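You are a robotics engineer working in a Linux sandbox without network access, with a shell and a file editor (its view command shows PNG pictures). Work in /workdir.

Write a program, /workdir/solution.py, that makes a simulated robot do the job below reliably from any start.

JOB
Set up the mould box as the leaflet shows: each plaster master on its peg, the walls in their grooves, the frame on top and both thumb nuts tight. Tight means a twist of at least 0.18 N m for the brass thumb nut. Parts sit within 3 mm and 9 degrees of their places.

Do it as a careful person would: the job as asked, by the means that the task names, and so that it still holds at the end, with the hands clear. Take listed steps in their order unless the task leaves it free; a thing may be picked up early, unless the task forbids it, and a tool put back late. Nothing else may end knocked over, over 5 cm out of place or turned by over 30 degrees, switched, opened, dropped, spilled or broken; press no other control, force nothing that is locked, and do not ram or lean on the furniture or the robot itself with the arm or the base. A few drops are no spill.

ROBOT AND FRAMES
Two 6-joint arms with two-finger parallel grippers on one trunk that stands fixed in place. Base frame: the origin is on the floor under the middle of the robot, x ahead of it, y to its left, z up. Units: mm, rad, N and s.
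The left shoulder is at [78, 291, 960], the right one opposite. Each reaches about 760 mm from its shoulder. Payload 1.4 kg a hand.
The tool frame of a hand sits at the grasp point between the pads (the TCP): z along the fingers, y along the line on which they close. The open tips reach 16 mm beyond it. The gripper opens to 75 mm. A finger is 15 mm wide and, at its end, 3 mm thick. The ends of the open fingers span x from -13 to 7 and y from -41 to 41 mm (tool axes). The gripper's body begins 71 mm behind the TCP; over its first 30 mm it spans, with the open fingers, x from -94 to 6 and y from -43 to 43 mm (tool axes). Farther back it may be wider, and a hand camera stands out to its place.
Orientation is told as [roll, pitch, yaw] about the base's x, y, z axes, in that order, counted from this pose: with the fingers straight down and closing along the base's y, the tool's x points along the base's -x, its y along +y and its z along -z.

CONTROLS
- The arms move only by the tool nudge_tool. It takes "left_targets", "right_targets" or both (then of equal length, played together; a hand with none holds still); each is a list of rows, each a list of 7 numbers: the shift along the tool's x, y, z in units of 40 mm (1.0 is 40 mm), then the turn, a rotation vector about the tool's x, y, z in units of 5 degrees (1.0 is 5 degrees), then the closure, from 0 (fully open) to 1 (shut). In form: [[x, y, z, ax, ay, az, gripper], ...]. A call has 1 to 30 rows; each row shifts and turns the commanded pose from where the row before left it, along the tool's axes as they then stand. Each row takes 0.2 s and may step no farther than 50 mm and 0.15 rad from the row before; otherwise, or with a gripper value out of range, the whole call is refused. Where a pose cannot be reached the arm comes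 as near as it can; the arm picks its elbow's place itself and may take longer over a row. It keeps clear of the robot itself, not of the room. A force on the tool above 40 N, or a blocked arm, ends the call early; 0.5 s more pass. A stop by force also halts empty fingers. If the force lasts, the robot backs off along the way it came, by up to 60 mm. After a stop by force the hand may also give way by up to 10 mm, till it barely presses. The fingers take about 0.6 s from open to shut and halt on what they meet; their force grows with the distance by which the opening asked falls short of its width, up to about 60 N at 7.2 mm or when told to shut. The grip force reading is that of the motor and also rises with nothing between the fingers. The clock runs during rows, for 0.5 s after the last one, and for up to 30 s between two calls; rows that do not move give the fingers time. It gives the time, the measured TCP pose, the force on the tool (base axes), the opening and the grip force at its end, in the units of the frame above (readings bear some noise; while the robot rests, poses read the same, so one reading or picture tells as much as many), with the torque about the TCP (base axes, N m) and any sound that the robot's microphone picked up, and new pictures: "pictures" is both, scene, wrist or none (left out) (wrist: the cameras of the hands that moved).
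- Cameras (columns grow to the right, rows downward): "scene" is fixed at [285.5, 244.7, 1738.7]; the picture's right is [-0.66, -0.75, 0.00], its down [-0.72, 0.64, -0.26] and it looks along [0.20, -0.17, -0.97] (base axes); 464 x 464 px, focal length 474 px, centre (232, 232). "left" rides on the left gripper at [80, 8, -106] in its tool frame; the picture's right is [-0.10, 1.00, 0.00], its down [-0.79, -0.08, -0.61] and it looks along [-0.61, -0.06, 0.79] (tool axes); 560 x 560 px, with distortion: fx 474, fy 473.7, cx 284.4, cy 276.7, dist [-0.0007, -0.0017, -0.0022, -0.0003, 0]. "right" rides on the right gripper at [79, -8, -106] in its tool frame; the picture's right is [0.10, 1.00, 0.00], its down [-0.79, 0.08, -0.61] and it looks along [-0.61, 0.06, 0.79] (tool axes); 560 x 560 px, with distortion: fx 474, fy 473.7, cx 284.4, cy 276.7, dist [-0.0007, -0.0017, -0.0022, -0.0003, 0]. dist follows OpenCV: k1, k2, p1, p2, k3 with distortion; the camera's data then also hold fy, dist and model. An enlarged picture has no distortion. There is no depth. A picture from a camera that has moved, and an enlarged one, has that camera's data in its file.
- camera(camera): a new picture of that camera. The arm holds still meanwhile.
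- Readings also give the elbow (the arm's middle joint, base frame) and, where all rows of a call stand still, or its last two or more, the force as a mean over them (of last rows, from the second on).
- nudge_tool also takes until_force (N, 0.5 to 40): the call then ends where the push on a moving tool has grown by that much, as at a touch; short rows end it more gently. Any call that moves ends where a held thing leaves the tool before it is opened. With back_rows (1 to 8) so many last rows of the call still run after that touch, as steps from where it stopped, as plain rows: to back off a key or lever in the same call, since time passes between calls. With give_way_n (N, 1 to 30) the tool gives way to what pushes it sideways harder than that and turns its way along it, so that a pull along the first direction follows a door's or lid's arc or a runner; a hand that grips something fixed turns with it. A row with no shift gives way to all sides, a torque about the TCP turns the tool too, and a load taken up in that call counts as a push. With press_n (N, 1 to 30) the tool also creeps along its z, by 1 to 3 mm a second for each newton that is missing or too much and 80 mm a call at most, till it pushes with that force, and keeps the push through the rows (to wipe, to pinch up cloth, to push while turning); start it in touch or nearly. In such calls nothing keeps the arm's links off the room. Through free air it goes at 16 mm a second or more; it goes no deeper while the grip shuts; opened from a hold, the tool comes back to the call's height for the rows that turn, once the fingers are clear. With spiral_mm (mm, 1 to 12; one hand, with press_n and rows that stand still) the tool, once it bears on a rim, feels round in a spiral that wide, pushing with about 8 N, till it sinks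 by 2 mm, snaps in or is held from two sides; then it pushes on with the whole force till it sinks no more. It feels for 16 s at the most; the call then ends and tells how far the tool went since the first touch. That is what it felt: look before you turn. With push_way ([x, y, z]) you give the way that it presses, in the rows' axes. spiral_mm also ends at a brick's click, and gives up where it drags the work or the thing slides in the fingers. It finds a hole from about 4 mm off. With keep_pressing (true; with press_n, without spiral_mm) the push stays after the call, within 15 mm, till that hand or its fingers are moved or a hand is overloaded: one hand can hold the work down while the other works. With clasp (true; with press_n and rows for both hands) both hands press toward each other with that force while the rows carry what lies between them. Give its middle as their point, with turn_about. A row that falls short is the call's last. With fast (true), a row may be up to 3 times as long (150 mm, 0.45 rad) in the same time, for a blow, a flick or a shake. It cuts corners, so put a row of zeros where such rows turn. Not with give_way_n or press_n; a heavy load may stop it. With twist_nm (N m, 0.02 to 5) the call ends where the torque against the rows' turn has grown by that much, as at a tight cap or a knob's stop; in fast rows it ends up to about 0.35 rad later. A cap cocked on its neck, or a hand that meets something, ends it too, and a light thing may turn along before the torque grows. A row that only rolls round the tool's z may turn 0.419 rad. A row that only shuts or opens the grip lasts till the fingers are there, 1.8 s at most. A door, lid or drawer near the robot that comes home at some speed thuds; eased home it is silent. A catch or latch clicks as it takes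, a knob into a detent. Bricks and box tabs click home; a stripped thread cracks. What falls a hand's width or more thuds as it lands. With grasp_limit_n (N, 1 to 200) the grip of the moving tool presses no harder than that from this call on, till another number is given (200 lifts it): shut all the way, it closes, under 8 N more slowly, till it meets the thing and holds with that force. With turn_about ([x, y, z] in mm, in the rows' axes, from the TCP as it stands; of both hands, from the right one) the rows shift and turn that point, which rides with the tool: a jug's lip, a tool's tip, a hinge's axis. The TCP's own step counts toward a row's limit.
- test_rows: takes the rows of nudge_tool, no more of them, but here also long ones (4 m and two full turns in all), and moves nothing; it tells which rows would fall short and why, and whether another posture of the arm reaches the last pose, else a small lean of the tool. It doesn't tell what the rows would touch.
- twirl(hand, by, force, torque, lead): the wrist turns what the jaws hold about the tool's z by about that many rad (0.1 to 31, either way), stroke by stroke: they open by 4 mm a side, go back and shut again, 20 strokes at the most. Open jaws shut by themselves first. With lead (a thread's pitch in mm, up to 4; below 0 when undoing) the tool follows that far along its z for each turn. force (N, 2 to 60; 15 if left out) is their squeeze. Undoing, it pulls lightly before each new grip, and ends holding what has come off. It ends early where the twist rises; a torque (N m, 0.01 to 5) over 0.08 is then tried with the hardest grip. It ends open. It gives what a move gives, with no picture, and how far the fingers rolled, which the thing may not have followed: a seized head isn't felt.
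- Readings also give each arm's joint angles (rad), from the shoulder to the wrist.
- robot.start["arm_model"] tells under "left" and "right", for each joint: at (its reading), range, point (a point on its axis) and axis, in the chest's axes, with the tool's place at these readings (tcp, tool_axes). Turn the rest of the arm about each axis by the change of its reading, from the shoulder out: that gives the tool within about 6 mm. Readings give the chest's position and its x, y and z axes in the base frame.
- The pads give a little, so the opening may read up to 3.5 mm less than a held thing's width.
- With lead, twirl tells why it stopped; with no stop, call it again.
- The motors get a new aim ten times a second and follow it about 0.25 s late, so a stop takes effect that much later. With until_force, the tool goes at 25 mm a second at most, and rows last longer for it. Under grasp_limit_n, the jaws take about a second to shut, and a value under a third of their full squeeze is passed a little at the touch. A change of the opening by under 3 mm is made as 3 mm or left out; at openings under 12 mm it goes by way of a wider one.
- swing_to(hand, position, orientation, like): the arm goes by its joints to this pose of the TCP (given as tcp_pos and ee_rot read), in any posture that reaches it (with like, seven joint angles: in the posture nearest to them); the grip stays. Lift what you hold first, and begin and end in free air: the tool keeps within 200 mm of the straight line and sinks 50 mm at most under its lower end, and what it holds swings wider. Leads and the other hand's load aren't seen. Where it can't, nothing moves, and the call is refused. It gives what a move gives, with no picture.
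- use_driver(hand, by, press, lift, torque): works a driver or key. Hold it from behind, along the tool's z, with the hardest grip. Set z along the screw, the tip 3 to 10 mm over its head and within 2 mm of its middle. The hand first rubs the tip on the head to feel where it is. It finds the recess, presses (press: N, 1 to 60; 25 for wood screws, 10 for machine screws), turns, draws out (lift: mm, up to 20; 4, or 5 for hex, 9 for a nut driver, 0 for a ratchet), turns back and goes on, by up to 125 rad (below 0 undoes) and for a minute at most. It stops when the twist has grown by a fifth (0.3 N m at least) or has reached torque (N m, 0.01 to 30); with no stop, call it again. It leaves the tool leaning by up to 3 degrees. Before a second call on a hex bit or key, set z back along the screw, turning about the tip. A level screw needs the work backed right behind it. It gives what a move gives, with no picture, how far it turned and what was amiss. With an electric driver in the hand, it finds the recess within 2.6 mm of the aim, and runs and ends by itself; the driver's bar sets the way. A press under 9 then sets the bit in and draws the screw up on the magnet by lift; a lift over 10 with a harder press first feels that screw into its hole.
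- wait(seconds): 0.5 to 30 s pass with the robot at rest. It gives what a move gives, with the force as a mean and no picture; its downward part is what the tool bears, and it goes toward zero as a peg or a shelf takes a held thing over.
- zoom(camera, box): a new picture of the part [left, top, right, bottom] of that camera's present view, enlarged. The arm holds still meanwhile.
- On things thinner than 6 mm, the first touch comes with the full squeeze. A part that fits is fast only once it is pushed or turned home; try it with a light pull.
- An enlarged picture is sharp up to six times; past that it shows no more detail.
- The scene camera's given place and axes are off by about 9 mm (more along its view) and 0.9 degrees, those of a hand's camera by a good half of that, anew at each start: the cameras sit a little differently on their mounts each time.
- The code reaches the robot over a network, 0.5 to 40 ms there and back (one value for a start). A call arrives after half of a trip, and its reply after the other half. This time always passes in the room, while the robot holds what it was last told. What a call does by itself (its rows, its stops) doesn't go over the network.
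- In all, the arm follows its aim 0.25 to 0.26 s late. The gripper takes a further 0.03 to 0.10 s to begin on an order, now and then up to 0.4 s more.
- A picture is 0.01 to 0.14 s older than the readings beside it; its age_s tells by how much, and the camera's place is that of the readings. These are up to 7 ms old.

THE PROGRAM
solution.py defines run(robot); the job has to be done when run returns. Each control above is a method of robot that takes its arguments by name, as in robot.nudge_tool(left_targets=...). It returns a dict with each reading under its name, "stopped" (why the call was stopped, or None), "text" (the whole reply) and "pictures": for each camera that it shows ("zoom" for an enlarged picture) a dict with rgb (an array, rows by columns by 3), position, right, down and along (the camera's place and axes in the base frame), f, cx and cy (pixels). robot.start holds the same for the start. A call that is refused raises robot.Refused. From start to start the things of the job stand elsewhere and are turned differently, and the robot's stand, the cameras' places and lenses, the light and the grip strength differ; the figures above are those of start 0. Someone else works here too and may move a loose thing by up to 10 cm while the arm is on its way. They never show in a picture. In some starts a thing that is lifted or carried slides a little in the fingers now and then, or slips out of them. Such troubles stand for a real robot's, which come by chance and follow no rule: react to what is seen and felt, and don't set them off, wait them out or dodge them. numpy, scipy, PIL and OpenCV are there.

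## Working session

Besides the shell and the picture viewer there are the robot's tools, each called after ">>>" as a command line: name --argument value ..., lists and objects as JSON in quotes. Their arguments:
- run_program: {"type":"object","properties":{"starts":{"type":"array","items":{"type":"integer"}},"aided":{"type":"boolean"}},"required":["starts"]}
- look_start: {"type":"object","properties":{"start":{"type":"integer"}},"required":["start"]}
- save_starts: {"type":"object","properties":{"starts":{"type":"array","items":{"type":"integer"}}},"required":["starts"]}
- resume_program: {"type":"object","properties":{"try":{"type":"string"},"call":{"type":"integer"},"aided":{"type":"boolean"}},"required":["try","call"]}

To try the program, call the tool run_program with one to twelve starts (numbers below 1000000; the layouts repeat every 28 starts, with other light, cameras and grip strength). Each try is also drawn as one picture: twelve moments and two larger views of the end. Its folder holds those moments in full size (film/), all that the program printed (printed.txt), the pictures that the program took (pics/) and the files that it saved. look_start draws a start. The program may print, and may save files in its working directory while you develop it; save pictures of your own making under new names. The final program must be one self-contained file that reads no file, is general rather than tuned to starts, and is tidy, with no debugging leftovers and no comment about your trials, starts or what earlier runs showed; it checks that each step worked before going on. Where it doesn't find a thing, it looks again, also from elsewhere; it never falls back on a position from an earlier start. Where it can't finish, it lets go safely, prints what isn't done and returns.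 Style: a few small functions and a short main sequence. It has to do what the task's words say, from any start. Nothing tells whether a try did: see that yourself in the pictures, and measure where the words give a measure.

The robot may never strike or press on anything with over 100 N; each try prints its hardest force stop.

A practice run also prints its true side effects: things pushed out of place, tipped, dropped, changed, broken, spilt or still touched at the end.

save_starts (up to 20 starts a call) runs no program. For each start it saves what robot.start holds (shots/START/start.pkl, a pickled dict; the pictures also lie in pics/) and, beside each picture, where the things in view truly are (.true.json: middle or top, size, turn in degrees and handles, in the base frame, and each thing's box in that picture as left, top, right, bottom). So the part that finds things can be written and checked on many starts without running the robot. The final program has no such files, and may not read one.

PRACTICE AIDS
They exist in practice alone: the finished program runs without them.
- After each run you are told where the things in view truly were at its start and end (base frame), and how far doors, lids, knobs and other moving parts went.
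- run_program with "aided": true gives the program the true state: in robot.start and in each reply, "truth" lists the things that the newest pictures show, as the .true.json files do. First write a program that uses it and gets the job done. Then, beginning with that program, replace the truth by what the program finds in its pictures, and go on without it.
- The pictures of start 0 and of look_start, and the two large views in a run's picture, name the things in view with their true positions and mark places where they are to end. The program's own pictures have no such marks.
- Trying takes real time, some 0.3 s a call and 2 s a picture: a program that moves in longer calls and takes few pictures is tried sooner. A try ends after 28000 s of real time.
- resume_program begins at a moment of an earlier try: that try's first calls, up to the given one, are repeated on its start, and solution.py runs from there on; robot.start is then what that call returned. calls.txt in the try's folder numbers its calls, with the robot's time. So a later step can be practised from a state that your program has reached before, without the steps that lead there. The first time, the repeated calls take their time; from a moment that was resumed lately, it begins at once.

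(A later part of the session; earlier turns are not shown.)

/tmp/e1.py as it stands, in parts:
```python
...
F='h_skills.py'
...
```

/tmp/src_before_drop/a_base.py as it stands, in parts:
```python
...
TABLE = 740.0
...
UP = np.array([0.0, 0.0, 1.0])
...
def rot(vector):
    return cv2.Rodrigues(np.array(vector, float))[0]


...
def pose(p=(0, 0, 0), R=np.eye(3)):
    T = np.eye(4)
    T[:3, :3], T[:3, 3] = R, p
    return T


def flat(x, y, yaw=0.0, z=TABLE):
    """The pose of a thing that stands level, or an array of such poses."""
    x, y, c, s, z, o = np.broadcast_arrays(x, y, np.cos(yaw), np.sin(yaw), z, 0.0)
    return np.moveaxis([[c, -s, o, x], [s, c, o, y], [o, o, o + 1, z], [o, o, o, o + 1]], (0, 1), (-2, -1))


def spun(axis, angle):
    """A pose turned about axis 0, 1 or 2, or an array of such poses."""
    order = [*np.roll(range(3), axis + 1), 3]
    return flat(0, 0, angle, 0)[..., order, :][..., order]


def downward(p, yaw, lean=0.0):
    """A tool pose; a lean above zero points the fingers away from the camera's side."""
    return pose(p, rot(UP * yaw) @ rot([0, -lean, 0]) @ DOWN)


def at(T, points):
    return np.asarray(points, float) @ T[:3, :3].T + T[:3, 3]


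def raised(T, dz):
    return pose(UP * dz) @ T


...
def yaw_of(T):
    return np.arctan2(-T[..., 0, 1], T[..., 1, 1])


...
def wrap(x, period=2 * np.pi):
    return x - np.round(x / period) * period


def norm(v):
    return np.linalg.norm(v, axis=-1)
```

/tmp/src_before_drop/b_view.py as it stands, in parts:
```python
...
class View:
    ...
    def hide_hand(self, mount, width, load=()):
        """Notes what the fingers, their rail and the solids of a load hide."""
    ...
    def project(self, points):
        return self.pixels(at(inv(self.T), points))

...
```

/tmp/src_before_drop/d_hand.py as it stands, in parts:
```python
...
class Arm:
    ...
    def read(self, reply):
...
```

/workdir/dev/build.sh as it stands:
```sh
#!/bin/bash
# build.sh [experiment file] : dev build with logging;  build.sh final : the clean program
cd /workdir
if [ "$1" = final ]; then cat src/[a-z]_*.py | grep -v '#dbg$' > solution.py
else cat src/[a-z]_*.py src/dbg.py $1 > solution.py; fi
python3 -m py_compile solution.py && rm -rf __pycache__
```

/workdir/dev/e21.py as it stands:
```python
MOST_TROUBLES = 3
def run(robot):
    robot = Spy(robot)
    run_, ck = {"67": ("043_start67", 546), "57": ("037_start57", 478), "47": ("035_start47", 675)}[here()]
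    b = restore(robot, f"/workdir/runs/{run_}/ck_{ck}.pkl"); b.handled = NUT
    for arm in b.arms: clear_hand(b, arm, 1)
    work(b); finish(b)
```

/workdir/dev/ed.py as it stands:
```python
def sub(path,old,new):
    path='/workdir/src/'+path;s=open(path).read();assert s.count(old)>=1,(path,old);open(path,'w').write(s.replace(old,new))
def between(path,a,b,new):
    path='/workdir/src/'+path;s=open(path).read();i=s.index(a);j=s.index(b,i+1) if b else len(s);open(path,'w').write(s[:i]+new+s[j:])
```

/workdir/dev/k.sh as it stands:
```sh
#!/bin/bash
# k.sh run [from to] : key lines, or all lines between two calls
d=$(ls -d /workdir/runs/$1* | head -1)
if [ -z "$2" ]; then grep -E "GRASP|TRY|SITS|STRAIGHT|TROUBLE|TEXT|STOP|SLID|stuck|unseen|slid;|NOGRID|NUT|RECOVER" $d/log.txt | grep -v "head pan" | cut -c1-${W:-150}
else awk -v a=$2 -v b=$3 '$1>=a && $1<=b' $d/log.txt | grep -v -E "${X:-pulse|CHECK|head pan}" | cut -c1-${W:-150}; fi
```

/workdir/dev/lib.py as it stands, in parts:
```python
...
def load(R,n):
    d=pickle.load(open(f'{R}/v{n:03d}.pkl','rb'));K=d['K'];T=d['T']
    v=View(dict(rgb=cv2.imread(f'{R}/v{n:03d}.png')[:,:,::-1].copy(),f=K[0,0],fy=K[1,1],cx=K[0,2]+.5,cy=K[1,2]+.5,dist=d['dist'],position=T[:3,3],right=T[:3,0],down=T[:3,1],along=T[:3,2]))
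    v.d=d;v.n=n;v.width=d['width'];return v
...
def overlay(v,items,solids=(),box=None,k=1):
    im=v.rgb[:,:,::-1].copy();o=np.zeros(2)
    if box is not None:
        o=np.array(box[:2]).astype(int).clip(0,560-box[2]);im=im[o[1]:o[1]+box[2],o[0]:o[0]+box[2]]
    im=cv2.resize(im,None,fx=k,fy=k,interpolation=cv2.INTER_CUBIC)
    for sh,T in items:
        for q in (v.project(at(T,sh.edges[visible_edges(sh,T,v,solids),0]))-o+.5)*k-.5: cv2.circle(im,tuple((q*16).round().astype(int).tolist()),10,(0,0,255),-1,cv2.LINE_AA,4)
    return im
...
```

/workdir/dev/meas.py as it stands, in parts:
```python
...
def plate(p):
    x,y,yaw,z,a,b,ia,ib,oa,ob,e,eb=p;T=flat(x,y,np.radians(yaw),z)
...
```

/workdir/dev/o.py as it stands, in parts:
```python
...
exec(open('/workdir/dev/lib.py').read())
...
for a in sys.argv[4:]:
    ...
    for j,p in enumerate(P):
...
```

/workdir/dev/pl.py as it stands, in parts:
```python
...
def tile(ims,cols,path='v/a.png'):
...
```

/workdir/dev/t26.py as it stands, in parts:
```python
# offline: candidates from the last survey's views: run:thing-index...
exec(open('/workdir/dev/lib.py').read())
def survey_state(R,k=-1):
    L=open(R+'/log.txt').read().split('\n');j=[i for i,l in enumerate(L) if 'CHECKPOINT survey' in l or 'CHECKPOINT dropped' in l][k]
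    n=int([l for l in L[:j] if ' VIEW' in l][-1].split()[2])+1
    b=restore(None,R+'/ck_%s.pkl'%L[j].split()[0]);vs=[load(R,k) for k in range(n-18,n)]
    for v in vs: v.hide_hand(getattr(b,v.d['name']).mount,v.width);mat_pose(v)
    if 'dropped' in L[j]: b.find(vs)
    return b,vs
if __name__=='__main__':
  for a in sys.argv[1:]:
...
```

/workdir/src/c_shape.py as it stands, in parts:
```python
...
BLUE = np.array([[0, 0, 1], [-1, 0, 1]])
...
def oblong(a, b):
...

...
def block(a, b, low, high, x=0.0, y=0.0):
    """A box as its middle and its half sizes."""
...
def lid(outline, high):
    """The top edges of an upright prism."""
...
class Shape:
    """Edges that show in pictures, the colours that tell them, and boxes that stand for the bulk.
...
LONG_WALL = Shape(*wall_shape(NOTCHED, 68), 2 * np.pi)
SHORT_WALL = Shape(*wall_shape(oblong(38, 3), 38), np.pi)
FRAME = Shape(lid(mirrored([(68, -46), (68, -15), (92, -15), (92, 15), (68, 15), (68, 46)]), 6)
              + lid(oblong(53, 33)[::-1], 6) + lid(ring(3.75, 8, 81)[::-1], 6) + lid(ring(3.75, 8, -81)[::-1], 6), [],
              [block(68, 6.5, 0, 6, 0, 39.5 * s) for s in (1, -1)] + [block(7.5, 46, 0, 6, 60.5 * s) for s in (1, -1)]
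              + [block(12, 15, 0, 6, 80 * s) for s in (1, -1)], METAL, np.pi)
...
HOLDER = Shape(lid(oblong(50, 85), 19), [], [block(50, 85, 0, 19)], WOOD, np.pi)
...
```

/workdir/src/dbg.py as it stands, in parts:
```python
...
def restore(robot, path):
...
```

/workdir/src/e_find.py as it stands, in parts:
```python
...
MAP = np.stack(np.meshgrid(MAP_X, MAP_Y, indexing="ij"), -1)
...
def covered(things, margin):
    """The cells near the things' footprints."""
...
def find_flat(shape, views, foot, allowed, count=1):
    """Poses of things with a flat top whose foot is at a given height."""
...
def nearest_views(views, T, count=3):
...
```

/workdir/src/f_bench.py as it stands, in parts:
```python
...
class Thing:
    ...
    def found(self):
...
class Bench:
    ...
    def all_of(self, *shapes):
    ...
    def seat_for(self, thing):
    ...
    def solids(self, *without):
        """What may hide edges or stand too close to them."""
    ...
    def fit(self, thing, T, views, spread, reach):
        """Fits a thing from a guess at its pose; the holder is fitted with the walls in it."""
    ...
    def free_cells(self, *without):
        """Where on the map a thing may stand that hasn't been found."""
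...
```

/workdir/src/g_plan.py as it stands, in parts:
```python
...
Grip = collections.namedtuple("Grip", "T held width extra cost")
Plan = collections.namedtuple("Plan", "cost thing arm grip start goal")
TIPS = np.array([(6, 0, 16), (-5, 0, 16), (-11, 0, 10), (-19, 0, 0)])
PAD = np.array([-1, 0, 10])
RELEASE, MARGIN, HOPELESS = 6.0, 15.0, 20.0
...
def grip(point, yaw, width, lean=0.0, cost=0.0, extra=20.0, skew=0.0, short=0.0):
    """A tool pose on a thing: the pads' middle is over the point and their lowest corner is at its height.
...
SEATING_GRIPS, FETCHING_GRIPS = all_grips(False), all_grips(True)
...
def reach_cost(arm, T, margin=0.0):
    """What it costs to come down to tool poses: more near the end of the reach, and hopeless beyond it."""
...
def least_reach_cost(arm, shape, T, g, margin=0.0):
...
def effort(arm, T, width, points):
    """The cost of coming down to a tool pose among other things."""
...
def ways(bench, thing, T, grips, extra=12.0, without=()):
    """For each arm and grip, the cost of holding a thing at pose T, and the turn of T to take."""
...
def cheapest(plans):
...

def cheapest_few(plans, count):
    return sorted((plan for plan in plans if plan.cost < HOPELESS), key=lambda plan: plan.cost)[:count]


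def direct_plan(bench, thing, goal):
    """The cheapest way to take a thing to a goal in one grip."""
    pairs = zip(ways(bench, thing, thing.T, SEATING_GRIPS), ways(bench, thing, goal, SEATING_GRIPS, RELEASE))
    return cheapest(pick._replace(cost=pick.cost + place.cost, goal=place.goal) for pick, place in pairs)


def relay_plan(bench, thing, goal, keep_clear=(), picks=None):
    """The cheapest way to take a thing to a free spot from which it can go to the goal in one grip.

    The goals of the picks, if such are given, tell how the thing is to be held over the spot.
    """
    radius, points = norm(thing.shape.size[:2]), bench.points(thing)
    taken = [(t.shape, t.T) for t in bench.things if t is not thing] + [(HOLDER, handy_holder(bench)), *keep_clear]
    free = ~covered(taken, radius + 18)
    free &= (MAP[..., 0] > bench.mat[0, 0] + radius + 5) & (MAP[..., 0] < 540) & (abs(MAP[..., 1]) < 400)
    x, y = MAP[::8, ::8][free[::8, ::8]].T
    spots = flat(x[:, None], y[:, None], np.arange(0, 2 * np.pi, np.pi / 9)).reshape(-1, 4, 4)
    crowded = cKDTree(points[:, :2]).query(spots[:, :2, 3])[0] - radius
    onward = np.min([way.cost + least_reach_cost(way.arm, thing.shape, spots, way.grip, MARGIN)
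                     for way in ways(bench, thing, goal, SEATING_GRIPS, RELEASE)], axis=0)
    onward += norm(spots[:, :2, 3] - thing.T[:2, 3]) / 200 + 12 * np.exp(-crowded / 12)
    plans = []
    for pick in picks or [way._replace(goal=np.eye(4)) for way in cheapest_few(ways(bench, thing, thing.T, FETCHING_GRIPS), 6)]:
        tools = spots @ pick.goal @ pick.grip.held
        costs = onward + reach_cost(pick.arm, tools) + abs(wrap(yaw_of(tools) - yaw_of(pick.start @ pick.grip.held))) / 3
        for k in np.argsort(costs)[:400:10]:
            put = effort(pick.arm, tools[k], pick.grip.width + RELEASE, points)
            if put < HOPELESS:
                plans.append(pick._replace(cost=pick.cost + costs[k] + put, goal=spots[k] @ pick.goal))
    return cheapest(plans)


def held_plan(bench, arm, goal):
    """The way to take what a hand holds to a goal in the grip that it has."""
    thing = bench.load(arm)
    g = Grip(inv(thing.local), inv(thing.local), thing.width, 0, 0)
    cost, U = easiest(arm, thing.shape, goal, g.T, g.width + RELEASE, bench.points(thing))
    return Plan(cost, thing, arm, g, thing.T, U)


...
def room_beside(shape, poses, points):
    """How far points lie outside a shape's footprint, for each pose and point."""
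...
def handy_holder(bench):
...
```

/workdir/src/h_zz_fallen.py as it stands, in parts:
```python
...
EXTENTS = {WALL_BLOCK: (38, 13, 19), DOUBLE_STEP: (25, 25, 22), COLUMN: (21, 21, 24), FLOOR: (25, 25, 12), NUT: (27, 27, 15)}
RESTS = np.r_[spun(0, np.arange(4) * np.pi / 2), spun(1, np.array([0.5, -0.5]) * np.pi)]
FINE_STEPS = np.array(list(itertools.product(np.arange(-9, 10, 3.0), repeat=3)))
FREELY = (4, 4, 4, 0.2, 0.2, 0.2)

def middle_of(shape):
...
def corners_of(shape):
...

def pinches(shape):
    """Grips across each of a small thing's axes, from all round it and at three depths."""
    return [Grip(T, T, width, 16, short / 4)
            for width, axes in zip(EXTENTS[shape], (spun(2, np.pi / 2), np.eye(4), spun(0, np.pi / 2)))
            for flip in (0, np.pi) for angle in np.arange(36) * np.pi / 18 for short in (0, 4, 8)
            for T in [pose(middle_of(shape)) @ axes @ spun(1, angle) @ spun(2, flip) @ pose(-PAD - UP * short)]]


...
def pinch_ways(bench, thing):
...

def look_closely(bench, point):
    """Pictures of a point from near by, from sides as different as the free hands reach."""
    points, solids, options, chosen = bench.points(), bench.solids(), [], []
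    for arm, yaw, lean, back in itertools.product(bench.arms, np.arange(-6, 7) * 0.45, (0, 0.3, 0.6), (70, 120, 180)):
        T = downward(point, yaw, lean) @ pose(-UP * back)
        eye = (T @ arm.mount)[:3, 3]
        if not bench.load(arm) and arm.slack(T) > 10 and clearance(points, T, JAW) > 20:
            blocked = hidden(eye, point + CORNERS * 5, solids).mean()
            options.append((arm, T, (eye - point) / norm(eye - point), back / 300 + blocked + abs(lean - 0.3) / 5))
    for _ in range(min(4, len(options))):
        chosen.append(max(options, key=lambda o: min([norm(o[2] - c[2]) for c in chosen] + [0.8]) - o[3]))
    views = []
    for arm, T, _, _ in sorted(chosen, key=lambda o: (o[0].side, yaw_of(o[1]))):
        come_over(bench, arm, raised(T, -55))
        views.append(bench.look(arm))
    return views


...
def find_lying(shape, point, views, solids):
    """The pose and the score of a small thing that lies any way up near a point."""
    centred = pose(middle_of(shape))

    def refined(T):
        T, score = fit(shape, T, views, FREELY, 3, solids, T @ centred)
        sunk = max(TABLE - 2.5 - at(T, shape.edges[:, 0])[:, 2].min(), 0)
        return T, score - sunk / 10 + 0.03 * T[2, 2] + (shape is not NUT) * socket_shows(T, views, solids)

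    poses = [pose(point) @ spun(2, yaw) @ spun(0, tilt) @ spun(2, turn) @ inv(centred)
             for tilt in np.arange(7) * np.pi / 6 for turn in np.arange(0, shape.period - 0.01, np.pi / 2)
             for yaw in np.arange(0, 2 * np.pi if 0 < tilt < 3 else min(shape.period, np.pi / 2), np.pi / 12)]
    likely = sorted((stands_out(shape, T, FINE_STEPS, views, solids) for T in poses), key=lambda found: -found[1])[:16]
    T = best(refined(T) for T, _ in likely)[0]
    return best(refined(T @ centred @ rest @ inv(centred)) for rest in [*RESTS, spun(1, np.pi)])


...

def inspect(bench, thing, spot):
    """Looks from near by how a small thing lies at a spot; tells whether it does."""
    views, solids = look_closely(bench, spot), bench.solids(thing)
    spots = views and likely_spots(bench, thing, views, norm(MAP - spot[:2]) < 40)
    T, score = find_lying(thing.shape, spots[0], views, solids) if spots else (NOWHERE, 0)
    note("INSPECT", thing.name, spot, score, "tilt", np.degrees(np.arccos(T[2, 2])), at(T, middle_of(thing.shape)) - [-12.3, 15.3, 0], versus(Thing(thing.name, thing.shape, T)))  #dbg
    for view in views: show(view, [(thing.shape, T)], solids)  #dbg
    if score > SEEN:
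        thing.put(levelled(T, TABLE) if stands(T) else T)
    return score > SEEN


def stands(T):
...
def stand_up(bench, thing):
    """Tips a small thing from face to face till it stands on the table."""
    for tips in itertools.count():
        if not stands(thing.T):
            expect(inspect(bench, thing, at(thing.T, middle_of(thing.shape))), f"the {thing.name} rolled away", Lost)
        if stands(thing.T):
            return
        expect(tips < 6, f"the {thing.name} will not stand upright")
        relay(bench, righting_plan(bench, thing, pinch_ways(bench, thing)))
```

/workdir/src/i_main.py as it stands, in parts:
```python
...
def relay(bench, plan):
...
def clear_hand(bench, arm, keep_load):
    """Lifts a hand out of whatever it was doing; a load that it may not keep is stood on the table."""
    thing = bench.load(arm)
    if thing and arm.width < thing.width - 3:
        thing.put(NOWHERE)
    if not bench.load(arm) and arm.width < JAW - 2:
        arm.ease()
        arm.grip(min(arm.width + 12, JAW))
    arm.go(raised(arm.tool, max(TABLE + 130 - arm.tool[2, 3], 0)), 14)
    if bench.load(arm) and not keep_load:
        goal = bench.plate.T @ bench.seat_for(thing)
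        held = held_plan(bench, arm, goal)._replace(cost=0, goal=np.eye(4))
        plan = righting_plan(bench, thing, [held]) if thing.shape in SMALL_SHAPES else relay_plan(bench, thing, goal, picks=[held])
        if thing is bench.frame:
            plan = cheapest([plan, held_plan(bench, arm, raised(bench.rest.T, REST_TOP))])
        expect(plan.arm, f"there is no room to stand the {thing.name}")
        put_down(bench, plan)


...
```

```bash
cd /workdir && cat > /tmp/p6.py <<'EOF'
exec(open('/workdir/dev/ed.py').read())
between('g_plan.py','def relay_plan(','def held_plan','''def relays(bench, thing, goal, picks, keep_clear=()):
    """Ways to take a thing to a free spot from which it can go to the goal in one grip.

    The goal of each pick tells how the thing is to be held over the spot.
    """
    radius, points = norm(thing.shape.size[:2]), bench.points(thing)
    taken = [(t.shape, t.T) for t in bench.things if t is not thing] + [(HOLDER, handy_holder(bench)), *keep_clear]
    free = ~covered(taken, radius + 18)
    free &= (MAP[..., 0] > bench.mat[0, 0] + radius + 5) & (MAP[..., 0] < 540) & (abs(MAP[..., 1]) < 400)
    x, y = MAP[::8, ::8][free[::8, ::8]].T
    spots = flat(x[:, None], y[:, None], np.arange(0, 2 * np.pi, np.pi / 9)).reshape(-1, 4, 4)
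    crowded = cKDTree(points[:, :2]).query(spots[:, :2, 3])[0] - radius
    onward = np.min([way.cost + least_reach_cost(way.arm, thing.shape, spots, way.grip, MARGIN)
                     for way in ways(bench, thing, goal, SEATING_GRIPS, RELEASE)], axis=0)
    onward += norm(spots[:, :2, 3] - thing.T[:2, 3]) / 200 + 12 * np.exp(-crowded / 12)
    for pick in picks:
        tools = spots @ pick.goal @ pick.grip.held
        costs = onward + reach_cost(pick.arm, tools) + abs(wrap(yaw_of(tools) - yaw_of(pick.start @ pick.grip.held))) / 3
        for k in np.argsort(costs)[:400:10]:
            put = effort(pick.arm, tools[k], pick.grip.width + RELEASE, points)
            if put < HOPELESS:
                yield pick._replace(cost=pick.cost + costs[k] + put, goal=spots[k] @ pick.goal)


def relay_plan(bench, thing, goal, keep_clear=()):
    picks = sorted(ways(bench, thing, thing.T, FETCHING_GRIPS), key=lambda way: way.cost)[:6]
    return cheapest(relays(bench, thing, goal, [pick._replace(goal=np.eye(4)) for pick in picks if pick.cost < HOPELESS], keep_clear))


''')
between('g_plan.py','def cheapest_few(','def direct_plan','')
between('h_zz_fallen.py','def pinches(','def look_closely(','''def pinches(bench, thing):
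    """The ways to take a small thing across one of its axes, from all round it and at three depths."""
    points, axes = bench.points(thing), zip(EXTENTS[thing.shape], (spun(2, np.pi / 2), np.eye(4), spun(0, np.pi / 2)))
    for (width, axis), angle, flip, short in itertools.product(axes, np.arange(36) * np.pi / 18, (0, np.pi), (0, 4, 8)):
        held = pose(middle_of(thing.shape)) @ axis @ spun(1, angle) @ spun(2, flip) @ pose(-PAD - UP * short)
        T = thing.T @ held
        for arm in bench.arms if T[2, 2] < -0.6 and abs(T[2, 1]) < 0.6 else ():
            cost = effort(arm, T, width + 12, points)
            if cost < HOPELESS:
                yield Plan(cost + short / 4 + 3 * abs(T[2, 1]), thing, arm, Grip(held, held, width, 16, 0), thing.T, None)


def postures(picks, rests):
    """The picks with each pose over a spot from which their thing comes to one of the rests."""
    for pick, rest, short in itertools.product(picks, rests, (0, -0.17, 0.17, -0.35, 0.35)):
        shape, held = pick.thing.shape, pick.grip.held
        U = rest @ pose(R=rot(held[:3, 1] * short)) @ pose(-middle_of(shape))
        tool = U @ held
        if tool[2, 2] < -0.75 and abs(tool[2, 1]) < 0.3:
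            lowest = min(at(U, corners_of(shape))[:, 2].min(), at(tool, TIPS)[:, 2].min() - 2)
            yield pick._replace(cost=pick.cost + 9 * abs(short) + 3 * (1 + tool[2, 2]), goal=raised(U, -lowest))


def righting_plan(bench, thing, picks):
    """The best way to put a small thing on a free spot: on its foot, or else where it can be tipped from its side."""
    points, goal = bench.points(thing), bench.plate.T @ bench.seat_for(thing)

    def with_tipping(plan):
        middle, yaw = (*plan.goal[:2, 3], TABLE + 12), np.arctan2(plan.goal[1, 2], plan.goal[0, 2])
        tools = [downward(middle, yaw + turn, lean) @ pose(-PAD) for turn, lean in ((np.pi, 0.7), (0, -0.6))]
        return plan._replace(cost=plan.cost + min(effort(arm, T, 45, points) for arm in bench.arms for T in tools))

    for rests in (UPRIGHT, ON_SIDE, UPSIDE_DOWN):
        plans = list(relays(bench, thing, goal, sorted(postures(picks, rests), key=lambda pick: pick.cost)[:12]))
        if plans:
            return cheapest(map(with_tipping, plans) if rests is ON_SIDE else plans)
    return cheapest([])


''')
sub('h_zz_fallen.py','''RESTS = np.r_[spun(0, np.arange(4) * np.pi / 2), spun(1, np.array([0.5, -0.5]) * np.pi)]''',
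'''UPRIGHT, UPSIDE_DOWN = [np.eye(4)], [spun(0, np.pi), spun(1, np.pi)]
ON_SIDE = [spun(axis, way * np.pi / 2) for axis in (0, 1) for way in (1, -1)]''')
sub('h_zz_fallen.py','for rest in [*RESTS, spun(1, np.pi)])','for rest in UPRIGHT + ON_SIDE + UPSIDE_DOWN)')
sub('h_zz_fallen.py','''        relay(bench, righting_plan(bench, thing, pinch_ways(bench, thing)))''',
'''        plan = relay_plan(bench, thing, bench.plate.T @ bench.seat_for(thing)) if thing.T[2, 2] > 0.95 else cheapest([])
        relay(bench, plan if plan.arm else righting_plan(bench, thing, list(pinches(bench, thing))))''')
sub('i_main.py','relay_plan(bench, thing, goal, picks=[held])','cheapest(relays(bench, thing, goal, [held]))')
EOF
python3 /tmp/p6.py; cat > dev/t28.py <<'EOF'
# planner only: how many tips till a dropped small thing stands
exec(open('/workdir/dev/lib.py').read())
CK=[f for f in sorted(glob.glob('/workdir/runs/043_*/log.txt'))]
def states():
    for f in CK:
        for l in open(f):
            if 'CHECKPOINT picked' in l and any(k in l for k in ('block','step','column','floor','nut')): yield f[:-7]+'ck_%s.pkl'%l.split()[0]
S=list(states())
for seed in range(int(sys.argv[1]),int(sys.argv[2])):
    r=np.random.default_rng(seed);f=S[r.integers(len(S))];b=restore(None,f);t=[t for t in b.things if t.base in b.arms][0];p0=t.T[:2,3];p1=(b.plate.T@b.seat_for(t))[:2,3]
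    rest=(ON_SIDE+ON_SIDE+UPSIDE_DOWN)[r.integers(10)];U=rest@pose(-middle_of(t.shape));U=raised(U,-at(U,corners_of(t.shape))[:,2].min())
    for _ in range(500):
        T=flat(*(p0+(p1-p0)*r.uniform()+r.normal(0,30,2)),r.uniform(0,7))@U;c=at(T,corners_of(t.shape));m=at(T,middle_of(t.shape))
        loc=at(inv(T),b.points(t))-middle_of(t.shape);room=(abs(loc)-np.array(EXTENTS[t.shape])/2).max(1).min()
        if room>0 and room<(4 if seed%2 else 99) and m[0]>b.mat[0,0] and not any(room_beside(u.shape,u.T,m[None])<0 for u in (b.plate,b.holder,b.rest)): break
    t.put(T);out=[];t0=time.time()
    for k in range(5):
        p=righting_plan(b,t,list(pinches(b,t)))
        if not p.arm: out.append('STUCK');break
        out.append('%s w%d %.0f>%.0f c%.0f'%(p.arm.name[0],p.grip.width,np.degrees(np.arccos(-(p.start@p.grip.T)[2,2])),np.degrees(np.arccos(-min((p.goal@p.grip.T)[2,2],1).clip(-1))),p.cost))
        R=p.goal[:3,:3];k=abs(R[2]).argmax();a=R[:,k]*np.sign(R[2,k]);w=np.cross(a,UP);m=at(p.goal,middle_of(t.shape))
        T=pose(m,rot(w/max(norm(w),1e-9)*np.arcsin(min(norm(w),1)))@R)@pose(-middle_of(t.shape));t.put(raised(T,TABLE-at(T,corners_of(t.shape))[:,2].min()))
        if stands(t.T): break
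    else: out.append('LOOP')
    print(seed,f.split('start')[1][:-4],t.name,'side' if abs(rest[2,2])<.5 else 'over',m[:2].round(),'room %.0f'%room,' | '.join(out),'%.0fs'%(time.time()-t0),flush=True)
EOF
(python3 dev/t28.py 0 14 > /tmp/a1.txt 2>&1 & python3 dev/t28.py 14 28 > /tmp/a2.txt 2>&1; wait); cat /tmp/a1.txt /tmp/a2.txt
```

```text
0 71/ck_274 floor square side [280. 212.] room 53 l w12 0>0 c4 | l w25 30>40 c8 29s
1 67/ck_425 thumb nut side [328. 228.] room 3 l w27 40>40 c5 | l w27 40>40 c3 23s
2 71/ck_245 column side [472. 116.] room 72 l w24 20>20 c2 | l w21 40>30 c6 24s
3 71/ck_161 wall block side [ 376. -140.] room 3 l w19 10>10 c4 | r w38 40>40 c9 22s
4 70/ck_161 double step over [408. 356.] room 1 l w25 50>40 c7 | l w25 40>40 c6 22s
5 69/ck_419 thumb nut over [328. 388.] room 4 l w27 50>40 c7 | l w27 40>40 c3 21s
6 67/ck_188 column side [376. 292.] room 17 l w21 30>40 c12 3s
7 72/ck_221 column side [280. 228.] room 2 l w24 20>20 c5 | l w21 40>40 c4 22s
8 70/ck_161 double step side [376. 356.] room 8 l w22 10>10 c5 | l w25 40>40 c6 15s
9 67/ck_160 double step over [360. 292.] room 4 l w25 30>40 c12 | l w25 40>40 c7 9s
10 70/ck_558 thumb nut over [328. 260.] room 19 l w27 40>40 c5 | l w27 40>40 c3 25s
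11 55/ck_334 column side [328. -60.] room 2 r w24 10>10 c5 | l w21 40>40 c5 28s
12 69/ck_94 wall block side [296. 356.] room 1 l w13 20>20 c7 | l w13 40>40 c5 17s
13 71/ck_701 thumb nut over [280. 308.] room 3 l w27 50>40 c6 | l w27 40>40 c4 19s
14 55/ck_364 floor square over [328. 372.] room 9 l w25 30>40 c18 | l w25 50>40 c6 12s
15 72/ck_195 double step side [296. 340.] room 3 l w22 50>40 c6 | l w25 30>40 c8 23s
16 68/ck_211 column side [328. 292.] room 3 l w21 30>30 c5 | l w21 30>40 c5 19s
17 70/ck_258 column over [ 328. -172.] room 2 r w21 50>40 c8 | r w21 30>40 c5 23s
18 71/ck_701 thumb nut side [ 296. -236.] room 37 l w15 0>0 c1 | r w27 40>40 c5 27s
19 68/ck_587 thumb nut side [328. -76.] room 3 r w27 30>30 c6 | r w27 40>40 c3 28s
20 71/ck_701 thumb nut side [ 344. -236.] room 10 r w27 0>0 c3 | r w27 50>40 c3 27s
21 66/ck_90 wall block side [264. 292.] room 4 l w13 40>40 c11 7s
22 70/ck_558 thumb nut side [328. 228.] room 29 l w15 10>10 c2 | l w27 40>40 c3 25s
23 53/ck_170 column side [360. 276.] room 3 l w21 0>0 c6 | l w21 40>40 c5 25s
24 66/ck_365 thumb nut side [424. 228.] room 2 l w27 30>40 c9 3s
25 68/ck_126 wall block side [ 376. -188.] room 4 r w38 50>40 c9 6s
26 71/ck_274 floor square side [280. 340.] room 30 l w25 40>40 c7 9s
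27 53/ck_91 wall block side [376. 324.] room 0 l w19 0>0 c6 | l w13 30>40 c7 23s
```

```bash
cd /workdir && dev/build.sh dev/e21.py; sed -n 545,547p runs/043_start67/calls.txt
```

```text
545 860.1 s nudge_tool
546 860.1 s camera
547 861.1 s swing_to
```

>>> resume_program --try "043_start67" --call 546 --aided true

```text
start 67: the program ran to its end; ended at 1684 s after 551 calls; force stops 0; side effects: none; picture: runs/045_start67/film.png
truly, at the start (base frame, mm): grooved mould plate middle [516.0, 152.0, 776.0], turned -96.0 degrees; wall block master middle [621.0, 461.0, 749.0], turned 64.0 degrees; double step master middle [621.0, 277.0, 751.0], turned 35.0 degrees; fluted column master middle [443.0, 298.0, 752.0], turned -18.0 degrees; floor square master middle [668.0, 141.0, 746.0], turned 164.0 degrees; long mould wall middle [539.0, 411.0, 767.0], turned -89.0 degrees; short mould wall middle [455.0, 409.0, 767.0], turned -89.0 degrees; long mould wall middle [497.0, 410.0, 767.0], turned -89.0 degrees; short mould wall middle [413.0, 408.0, 767.0], turned -89.0 degrees; clamping frame middle [649.0, -81.0, 757.0], turned -92.0 degrees; brass thumb nut middle [381.0, 179.0, 747.0], turned 136.0 degrees; brass thumb nut middle [415.0, -121.0, 747.0], turned 3.0 degrees; slotted parts holder middle [476.0, 409.0, 749.0], turned -89.0 degrees; door middle [-100.0, 772.0, 999.0], turned to 0.0 degrees (shut 0.0, open 100.0)
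truly, at the end (base frame, mm): grooved mould plate middle [437.0, 91.0, 776.0], turned -120.0 degrees; wall block master middle [464.0, 105.0, 763.0], turned 60.0 degrees; double step master middle [436.0, 59.0, 765.0], turned -120.0 degrees; fluted column master middle [408.0, 80.0, 766.0], turned -134.0 degrees; floor square master middle [436.0, 123.0, 760.0], turned -30.0 degrees; long mould wall middle [471.0, 72.0, 770.0], turned -120.0 degrees; short mould wall middle [408.0, 40.0, 770.0], turned 150.0 degrees; long mould wall middle [403.0, 110.0, 770.0], turned 60.0 degrees; short mould wall middle [466.0, 142.0, 770.0], turned 150.0 degrees; clamping frame middle [437.0, 90.0, 795.0], turned -120.0 degrees; brass thumb nut middle [396.0, 21.0, 805.0], turned 163.0 degrees; brass thumb nut middle [477.0, 161.0, 805.0], turned -4.0 degrees; slotted parts holder middle [476.0, 409.0, 749.0], turned -89.0 degrees; door lever middle [189.0, 772.0, 1021.0], turned to -0.0 degrees (shut 0.0, open 40.0)
truly, parts that move: door turns from 0 (shut) to 100 (open) degrees: 0 at the start, 0 to 0 on the way, 0 at the end; door lever turns from 0 (shut) to 40 (open) degrees: -0 at the start, -0 to -0 on the way, -0 at the end
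The mould box is set up.
```

```bash
cd /workdir; grep -E "spots|INSPECT|GRASP|TROUBLE|put at|grasp miss| load|sight thumb|TEXT" runs/045_start67/log.txt | head -40 | cut -c1-170; grep -B12 INSPECT runs/045_start67/log.txt | grep VIEW | awk '{print $3}' | tr '\n' ' '
```

```text
610   spots [(398.0, 183.0, 755.0, 0.55), (492.0, 375.0, 769.0, 0.15), (410.0, 415.0, 769.0, 0.13)]
624   spots [(396.0, 177.0, 748.0, 0.71), (398.0, 151.0, 748.0, 0.06), (382.0, 199.0, 755.0, 0.0)]
624 INSPECT thumb nut (386,198,755) 0.8 tilt 90.46 (397.9,175.8,753.9) T[0.9,0.8,-0.1 y6 t90]
636   spots [(398.0, 179.0, 748.0, 0.66), (372.0, 177.0, 755.0, 0.05), (398.0, 137.0, 806.0, 0.02)]
636 INSPECT thumb nut (385.6,191.1,753.9) 0.79 tilt 90.31 (397.9,175.7,753.9) T[0.9,0.7,-0.1 y4 t90]
636 GRASP thumb nut left cost 3.41 at (392.1,187.3) lean 0.7 to (328,196)
639  sight thumb nut (-0.1,0,0) (0,0,-0.1) s 0.86 T[0.8,0.8,-0.1 y4 t90]
644  sight thumb nut (0.1,0.3,0) (0,0,0.7) s 0.92 T[0.9,1.0,-0.1 y5 t90]
649   grasp miss (0.3,0,-0.3) (0.2,0.3,0)
650  sight thumb nut (-0.5,0.4,0.1) (-0.1,-0.2,-0.1) s 0.82 T[0.4,1.4,0.6 y-6 t90]
652  load thumb nut (0,0,0) (0,0,0) ncc 0.66 0.66 T[-0.2,1.6,0.9 y9 t89]
655  load thumb nut (0,0,1) (0,0,0) ncc 0.39 0.37 T[0.4,1.1,1.5 y15 t1]
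657  load thumb nut (0,0,1) (0,0,0) ncc 0.4 0.39 T[0.5,1.5,1.4 y-15 t1]
658   put at height 4.09 tilt 0.32
659   put at height 4.49 tilt 0.22
662 GRASP thumb nut left cost 0.36 at (333.3,196.5) lean 0.0 to (384.8,37.2)
665  sight thumb nut (-0.2,-0.4,0) (0,0,-0.1) s 0.86 T[0.4,0.8,2.2 y15 t0]
668  sight thumb nut (-0.2,-0.1,0) (0,0,1.1) s 0.77 T[0.2,0.7,2.2 y-14 t0]
670   grasp miss (0,-0.7,0.8) (0,0.1,0.2)
671  sight thumb nut (0,0,-0.9) (0,0,0) s 0.83 T[0.3,0.4,0.2 y-14 t0]
673  load thumb nut (0,0,0.5) (0,0,0) ncc 0.65 0.64 T[0.2,0.7,1.4 y-14 t0]
676  load thumb nut (0,0,1) (0,0,0) ncc 0.43 0.4 T[0.8,1.2,1.1 y-14 t1]
678  load thumb nut (0,0,0.5) (0,0,0) ncc 0.41 0.4 T[1.0,1.1,0.8 y-14 t1]
685  load thumb nut (0,0,0) (0,0,0) ncc 0.54 0.54 T[0.6,0.8,0.2 y-14 t0]
690  sight thumb nut (0.1,0,-0.2) (0.3,-0.1,0) s 0.86 T[1.0,1.1,0.3 y-14 t0]
696  sight thumb nut (-0.1,0.2,0) (0,0,-0.4) s 0.87 T[0.8,1.6,0.5 y15 t0]
713  sight thumb nut (0,0.1,0) (0,0,3.8) s 0.87 T[0.9,1.6,-0.2 y13 t0]
730  sight thumb nut (0,0.1,0) (0,0,3.9) s 0.73 T[0.8,1.5,0.2 y7 t0]
747  sight thumb nut (-0.1,0.1,0) (0,0,-6.9) s 0.8 T[0.9,1.6,0.5 y-11 t0]
763  sight thumb nut (-0.1,0.1,0) (0,0,-5.3) s 0.82 T[0.6,1.6,-0.1 y-12 t0]
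779  sight thumb nut (-0.1,0.2,0) (0,0,-2.3) s 0.83 T[0.8,0.6,0.2 y-14 t0]
795  sight thumb nut (-0.1,0.2,0) (0,0,1.4) s 0.85 T[0.7,1.6,-0.4 y14 t0]
812  sight thumb nut (-0.1,0.2,0) (0,0,5.4) s 0.83 T[0.5,1.6,-0.1 y11 t0]
836  sight thumb nut (-0.5,0.3,0) (0,0,0) s 0.86 T[0.3,1.2,0.5 y-14 t0]
854  sight thumb nut (-0.5,0.3,0) (0,0,3.5) s 0.82 T[0.2,1.1,-0.2 y14 t0]
874  sight thumb nut (-0.6,0.4,0) (0,0,5.7) s 0.73 T[0.2,1.2,0.2 y8 t0]
892  sight thumb nut (-0.6,0.3,0) (0,0,-6.1) s 0.74 T[0.2,1.3,0.5 y-9 t0]
912  sight thumb nut (-0.7,0.3,0) (0,0,-5.5) s 0.81 T[0.1,1.2,-0.1 y-12 t0]
928  sight thumb nut (-0.7,0.3,0) (0,0,-2.3) s 0.82 T[0.1,1.0,0.2 y-14 t0]
946  sight thumb nut (-0.6,0.3,0) (0,0,1.8) s 0.8 T[0.2,1.1,0.6 y15 t0]
18 19 20 21 22 23 24 25 
```

```bash
cd /workdir && dev/k.sh 045_start67 652 662; python3 dev/o.py 045_start67 5 250 18:3 19:3 20:3 21:3 26:2 27:2 28:2 29:2 30:2 31:2
```

```text
652  VIEW 29  (-0.6,0,0.2)
652  load thumb nut (0,0,0) (0,0,0) ncc 0.66 0.66 T[-0.2,1.6,0.9 y9 t89]
654 left carry (330,201,782) h 781.61 room 13.73 miss (0.8,-1.4,1.8)
655  VIEW 30  (2.8,-0.2,-0.7)
655  load thumb nut (0,0,1) (0,0,0) ncc 0.39 0.37 T[0.4,1.1,1.5 y15 t1]
656  go (-2.3,-1.3,1.4) (0,-3,0,-12,11,-5)
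657  VIEW 31  (-0.2,-0.6,-0.3)
657  load thumb nut (0,0,1) (0,0,0) ncc 0.4 0.39 T[0.5,1.5,1.4 y-15 t1]
658  go (-2.7,0,-5.6) (2,-15,-10,22,5,0)
658   put at height 4.09 tilt 0.32
659  go (-2.9,0.4,-8.5) (1,-23,-8,27,0,0)
659   put at height 4.49 tilt 0.22
661  grip 42.1 -> 41.7 0.0
662  go (3.4,0.5,1.6) (1,4,5,2,0,0)
662 GRASP thumb nut left cost 0.36 at (333.3,196.5) lean 0.0 to (384.8,37.2)
```

View /workdir/v/a.png

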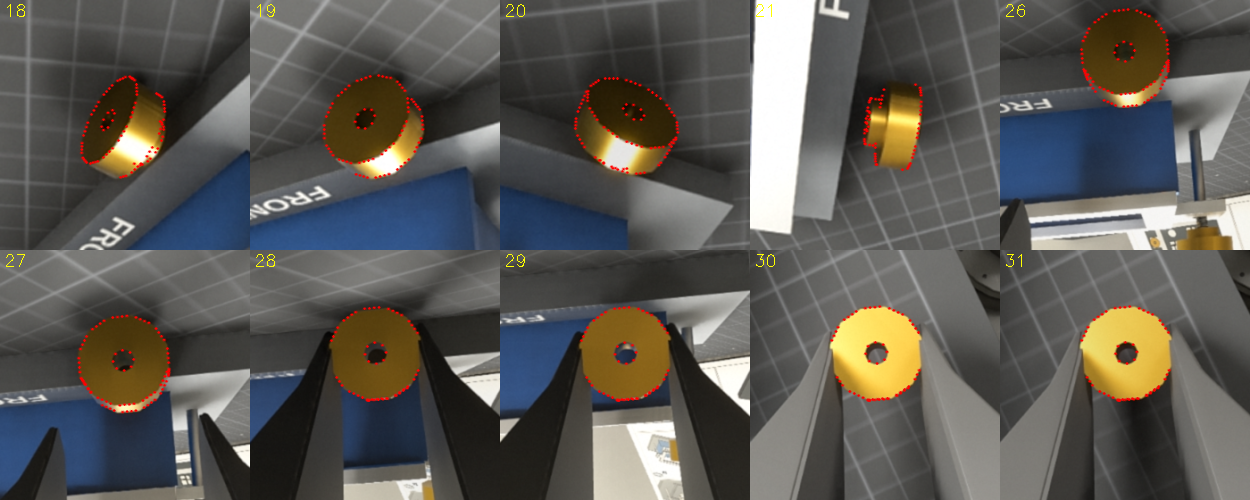

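```bash
cd /workdir && cat > dev/t29.py <<'EOF'
exec(open('/workdir/dev/lib.py').read())
ims=[]
for R in sorted(glob.glob('/workdir/runs/043_*')):
    rows=[]
    for f in sorted(glob.glob(R+'/o*.pkl')):
        for s,T,m in pickle.load(open(f,'rb')):
            if s=='LONG_WALL':
                n=int(os.path.basename(f)[1:4]);v=load(R,n);v.hide_hand(v.d['mount'],v.width)
                held=v.width<8;kw=dict(about=v.d['tool']@pose(PAD)) if held else {}
                sp=(1,1,1,.02,.02,.02)
                a,sa=fit(LONG_WALL,T,[v],sp,2,**kw);b,sb=fit(LONG_WALL,T@spun(2,np.pi),[v],sp,2,**kw)
                rows.append([held,sa-sb,abs(T[2,3]-745)<1.5])
                if len(rows) in (1,2,3,5) and len(ims)<8: ims.append(cv2.resize(overlay(v,[(LONG_WALL,a)]),(330,330),interpolation=cv2.INTER_AREA))
    r=np.array(rows)
    print(R[-2:],'held',(100*r[r[:,0]==1,1]).round().astype(int),'in holder',(100*r[(r[:,0]==0)&(r[:,2]==1),1]).round().astype(int))
tile(ims,4)
EOF
python3 dev/t29.py
```

```text
53 held [7 8 8 7 7 0 1 0] in holder [7 8 6 8]
55 held [11 13 12 12  6 11 11 11] in holder [6 9 7 8]
65 held [31 16 -4 12 14 11 12 12] in holder [4 7 5 6]
66 held [10  9 11  9 14 13 14 13] in holder [5 6 5 7]
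67 held [18 17 14 14 14  9 10 13] in holder [6 7 6 7]
68 held [18 19 15 15 13 10 16 14 14] in holder [10 29  5  9]
69 held [10  7  8  8  7  9  8  7] in holder [8 9 6 6]
70 held [10  8  9  9  8 10 10  9 11 10 10  5 10  9  8] in holder [11 13 13  6]
71 held [26 15 15 13 12  9 11 10  9  9  9  8  9  8  8  8  9  9  8 10  8  8  8  9  8  8  8 10 10  8  7 10  9  9 20 22 22 21] in holder [5 9 6 8]
72 held [ 9  8  9  9 11  4  9  9] in holder [7 8 5 7]
```

View /workdir/v/a.png

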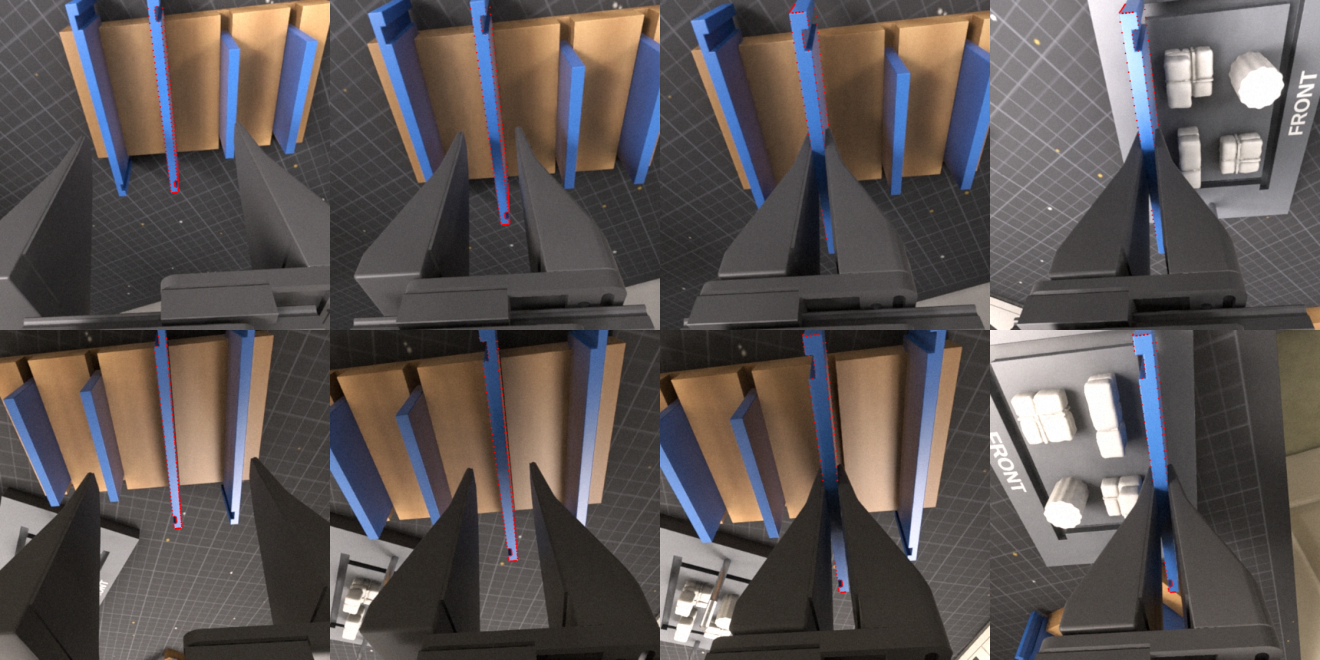

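```bash
cd /workdir && cat > /tmp/p7.py <<'EOF'
exec(open('/workdir/dev/ed.py').read())
sub('h_zz_fallen.py','def inspect(','''def fit_freely(bench, thing, T, views, reach):
    return fit(thing.shape, T, views, (8, 8, 8, 0.25, 0.25, 0.15), reach, bench.solids(thing), pose(at(T, middle_of(thing.shape))))


def likely_poses(bench, thing, views):
    """Poses of the frame or a wall that fit the views: on the table or on other things, level or tilted."""
    walls = [(t.shape, t.T) for t in bench.all_of(LONG_WALL, SHORT_WALL) if t is not thing and thing is not bench.frame]
    allowed, fits = bench.free_cells(*bench.things) & ~covered(walls, 3), []
    for shape, place, heights in FACES[thing.shape]:
        for level, _ in (find_flat(shape, views, TABLE + z, allowed)[0] for z in heights):
            middle = level @ pose(middle_of(shape))
            fits += [fit_freely(bench, thing, middle @ tilt @ inv(middle) @ level @ place, nearest_views(views, level, 4), 8) for tilt in TILTS]
    return sorted(fits, key=lambda found: -found[1])


def inspect(''')
sub('h_zz_fallen.py','''FREELY =''','''LAID = pose((0, 22, 3)) @ spun(0, np.pi / 2)
FACES = {FRAME: [(FRAME, np.eye(4), (0, 8, 16, 32, 52, 62))]}
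FACES.update({wall: [(wall, np.eye(4), (0, 10, 19)), (Shape(lid(oblong(wall.size[0], 22), 6), [], [block(wall.size[0], 22, 0, 6)], BLUE, np.pi), LAID, (0, 10, 20, 34, 48))]
              for wall in (LONG_WALL, SHORT_WALL)})
TILTS = [np.eye(4), *(spun(axis, angle) for axis in (0, 1) for angle in (-0.6, -0.25, 0.25, 0.6))]
FREELY =''')
EOF
python3 /tmp/p7.py; cat > dev/t30.py <<'EOF'
exec(open('/workdir/dev/t26.py').read().split("if __name__")[0])
ims=[]
for r in sys.argv[2:]:
    b,vs=survey_state('/workdir/runs/'+r);print(r,[(t.name,(t.T[:3,3]-[-12.3,15.3,0]).round(),t.base is not None) for t in b.things[3:8]])
    for t in b.things[3:8]:
        if t.base is None:
            t0=time.time();F=likely_poses(b,t,vs);last=None;n=0
            for T,s in F:
                m=at(T,middle_of(t.shape))
                if last is None or min(norm(m-l) for l in last)>8:
                    print('  ',t.name,round(s,2),(m-[-12.3,15.3,0]).round(),'tilt',np.degrees(np.arccos(T[2,2])).round(),'%.0fs'%(time.time()-t0));last=(last or [])+[m];n+=1
                    if n==3: break
            T=F[0][0];v=nearest_views(vs,T)[0];c=v.project(at(T,middle_of(t.shape))[None])[0];ims.append(overlay(v,[(t.shape,T)],b.solids(t),(c[0]-130,c[1]-130,260),1.2));t.put(T)
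tile(ims,6,sys.argv[1])
EOF
(python3 dev/t30.py v/b1.png 044_start0 044_start3 > /tmp/a1.txt 2>&1 & python3 dev/t30.py v/b2.png 044_start10 044_start15 > /tmp/a2.txt 2>&1; wait); cat /tmp/a1.txt /tmp/a2.txt | sed 's/array//g'; python3 -c "
import cv2,numpy as np
cv2.imwrite('/workdir/v/a.png',cv2.resize(np.vstack([cv2.imread('/workdir/v/b%d.png'%k) for k in (1,2)]),None,fx=.75,fy=.75,interpolation=cv2.INTER_AREA))"
```

```text
044_start0 [('frame', ([-1988.,   -15.,   740.]), False), ('long wall', ([582., 339., 745.]), True), ('long wall', ([-1988.,   -15.,   740.]), False), ('short wall', ([500., 317., 745.]), True), ('short wall', ([-1988.,   -15.,   740.]), False)]
   frame 0.94 [ 513. -143.  751.] tilt 10.0 21s
   frame 0.29 [ 503. -149.  764.] tilt 24.0 21s
   frame 0.27 [ 518. -139.  743.] tilt 40.0 21s
   long wall 0.78 [580. 338. 772.] tilt 5.0 21s
   long wall 0.75 [561. 333. 789.] tilt 90.0 21s
   long wall 0.69 [541. 328. 768.] tilt 2.0 21s
   short wall 0.79 [418. 295. 744.] tilt 91.0 13s
   short wall 0.7 [568. 365. 776.] tilt 1.0 13s
   short wall 0.6 [484. 316. 761.] tilt 89.0 13s
044_start3 [('frame', ([423., -28., 754.]), False), ('long wall', ([487., 381., 745.]), True), ('long wall', ([-1988.,   -15.,   740.]), False), ('short wall', ([410., 422., 745.]), True), ('short wall', ([-1988.,   -15.,   740.]), False)]
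   frame 0.95 [423. -28. 757.] tilt 0.0 16s
   frame 0.7 [449. 178. 743.] tilt 10.0 16s
   frame 0.4 [453. 196. 751.] tilt 0.0 16s
   long wall 0.74 [486. 381. 768.] tilt 0.0 21s
   long wall 0.6 [422. 384. 765.] tilt 88.0 21s
   long wall 0.46 [424. 391. 756.] tilt 128.0 21s
   short wall 0.74 [389. 415. 782.] tilt 0.0 20s
   short wall 0.71 [439. 407. 764.] tilt 90.0 20s
   short wall 0.68 [436. 408. 755.] tilt 130.0 20s
044_start10 [('frame', ([-1988.,   -15.,   740.]), False), ('long wall', ([549., 347., 745.]), True), ('long wall', ([-1988.,   -15.,   740.]), False), ('short wall', ([465., 352., 745.]), True), ('short wall', ([-1988.,   -15.,   740.]), False)]
   frame 0.96 [456. -43. 755.] tilt 7.0 20s
   frame 0.34 [460. -41. 744.] tilt 10.0 20s
   frame 0.3 [448. -58. 773.] tilt 3.0 20s
   long wall 0.79 [509. 259. 755.] tilt 92.0 22s
   long wall 0.7 [549. 346. 768.] tilt 5.0 22s
   long wall 0.69 [512. 272. 758.] tilt 100.0 22s
   short wall 0.88 [505. 229. 743.] tilt 96.0 16s
   short wall 0.77 [503. 230. 751.] tilt 92.0 16s
   short wall 0.77 [420. 322. 782.] tilt 1.0 16s
044_start15 [('frame', ([ 515., -128.,  754.]), False), ('long wall', ([494., 318., 745.]), True), ('long wall', ([-1988.,   -15.,   740.]), False), ('short wall', ([409., 314., 745.]), True), ('short wall', ([-1988.,   -15.,   740.]), False)]
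   frame 0.9 [ 515. -128.  757.] tilt 0.0 22s
   frame 0.26 [ 521. -126.  749.] tilt 39.0 22s
   frame 0.25 [ 511. -132.  769.] tilt 29.0 22s
   long wall 0.87 [469. 316. 762.] tilt 91.0 19s
   long wall 0.79 [476. 316. 752.] tilt 90.0 19s
   long wall 0.54 [304. 279. 744.] tilt 92.0 19s
   short wall 0.49 [ 550. -122.  736.] tilt 130.0 23s
   short wall 0.44 [ 553. -122.  744.] tilt 107.0 23s
   short wall 0.42 [382. 385. 762.] tilt 89.0 23s
```

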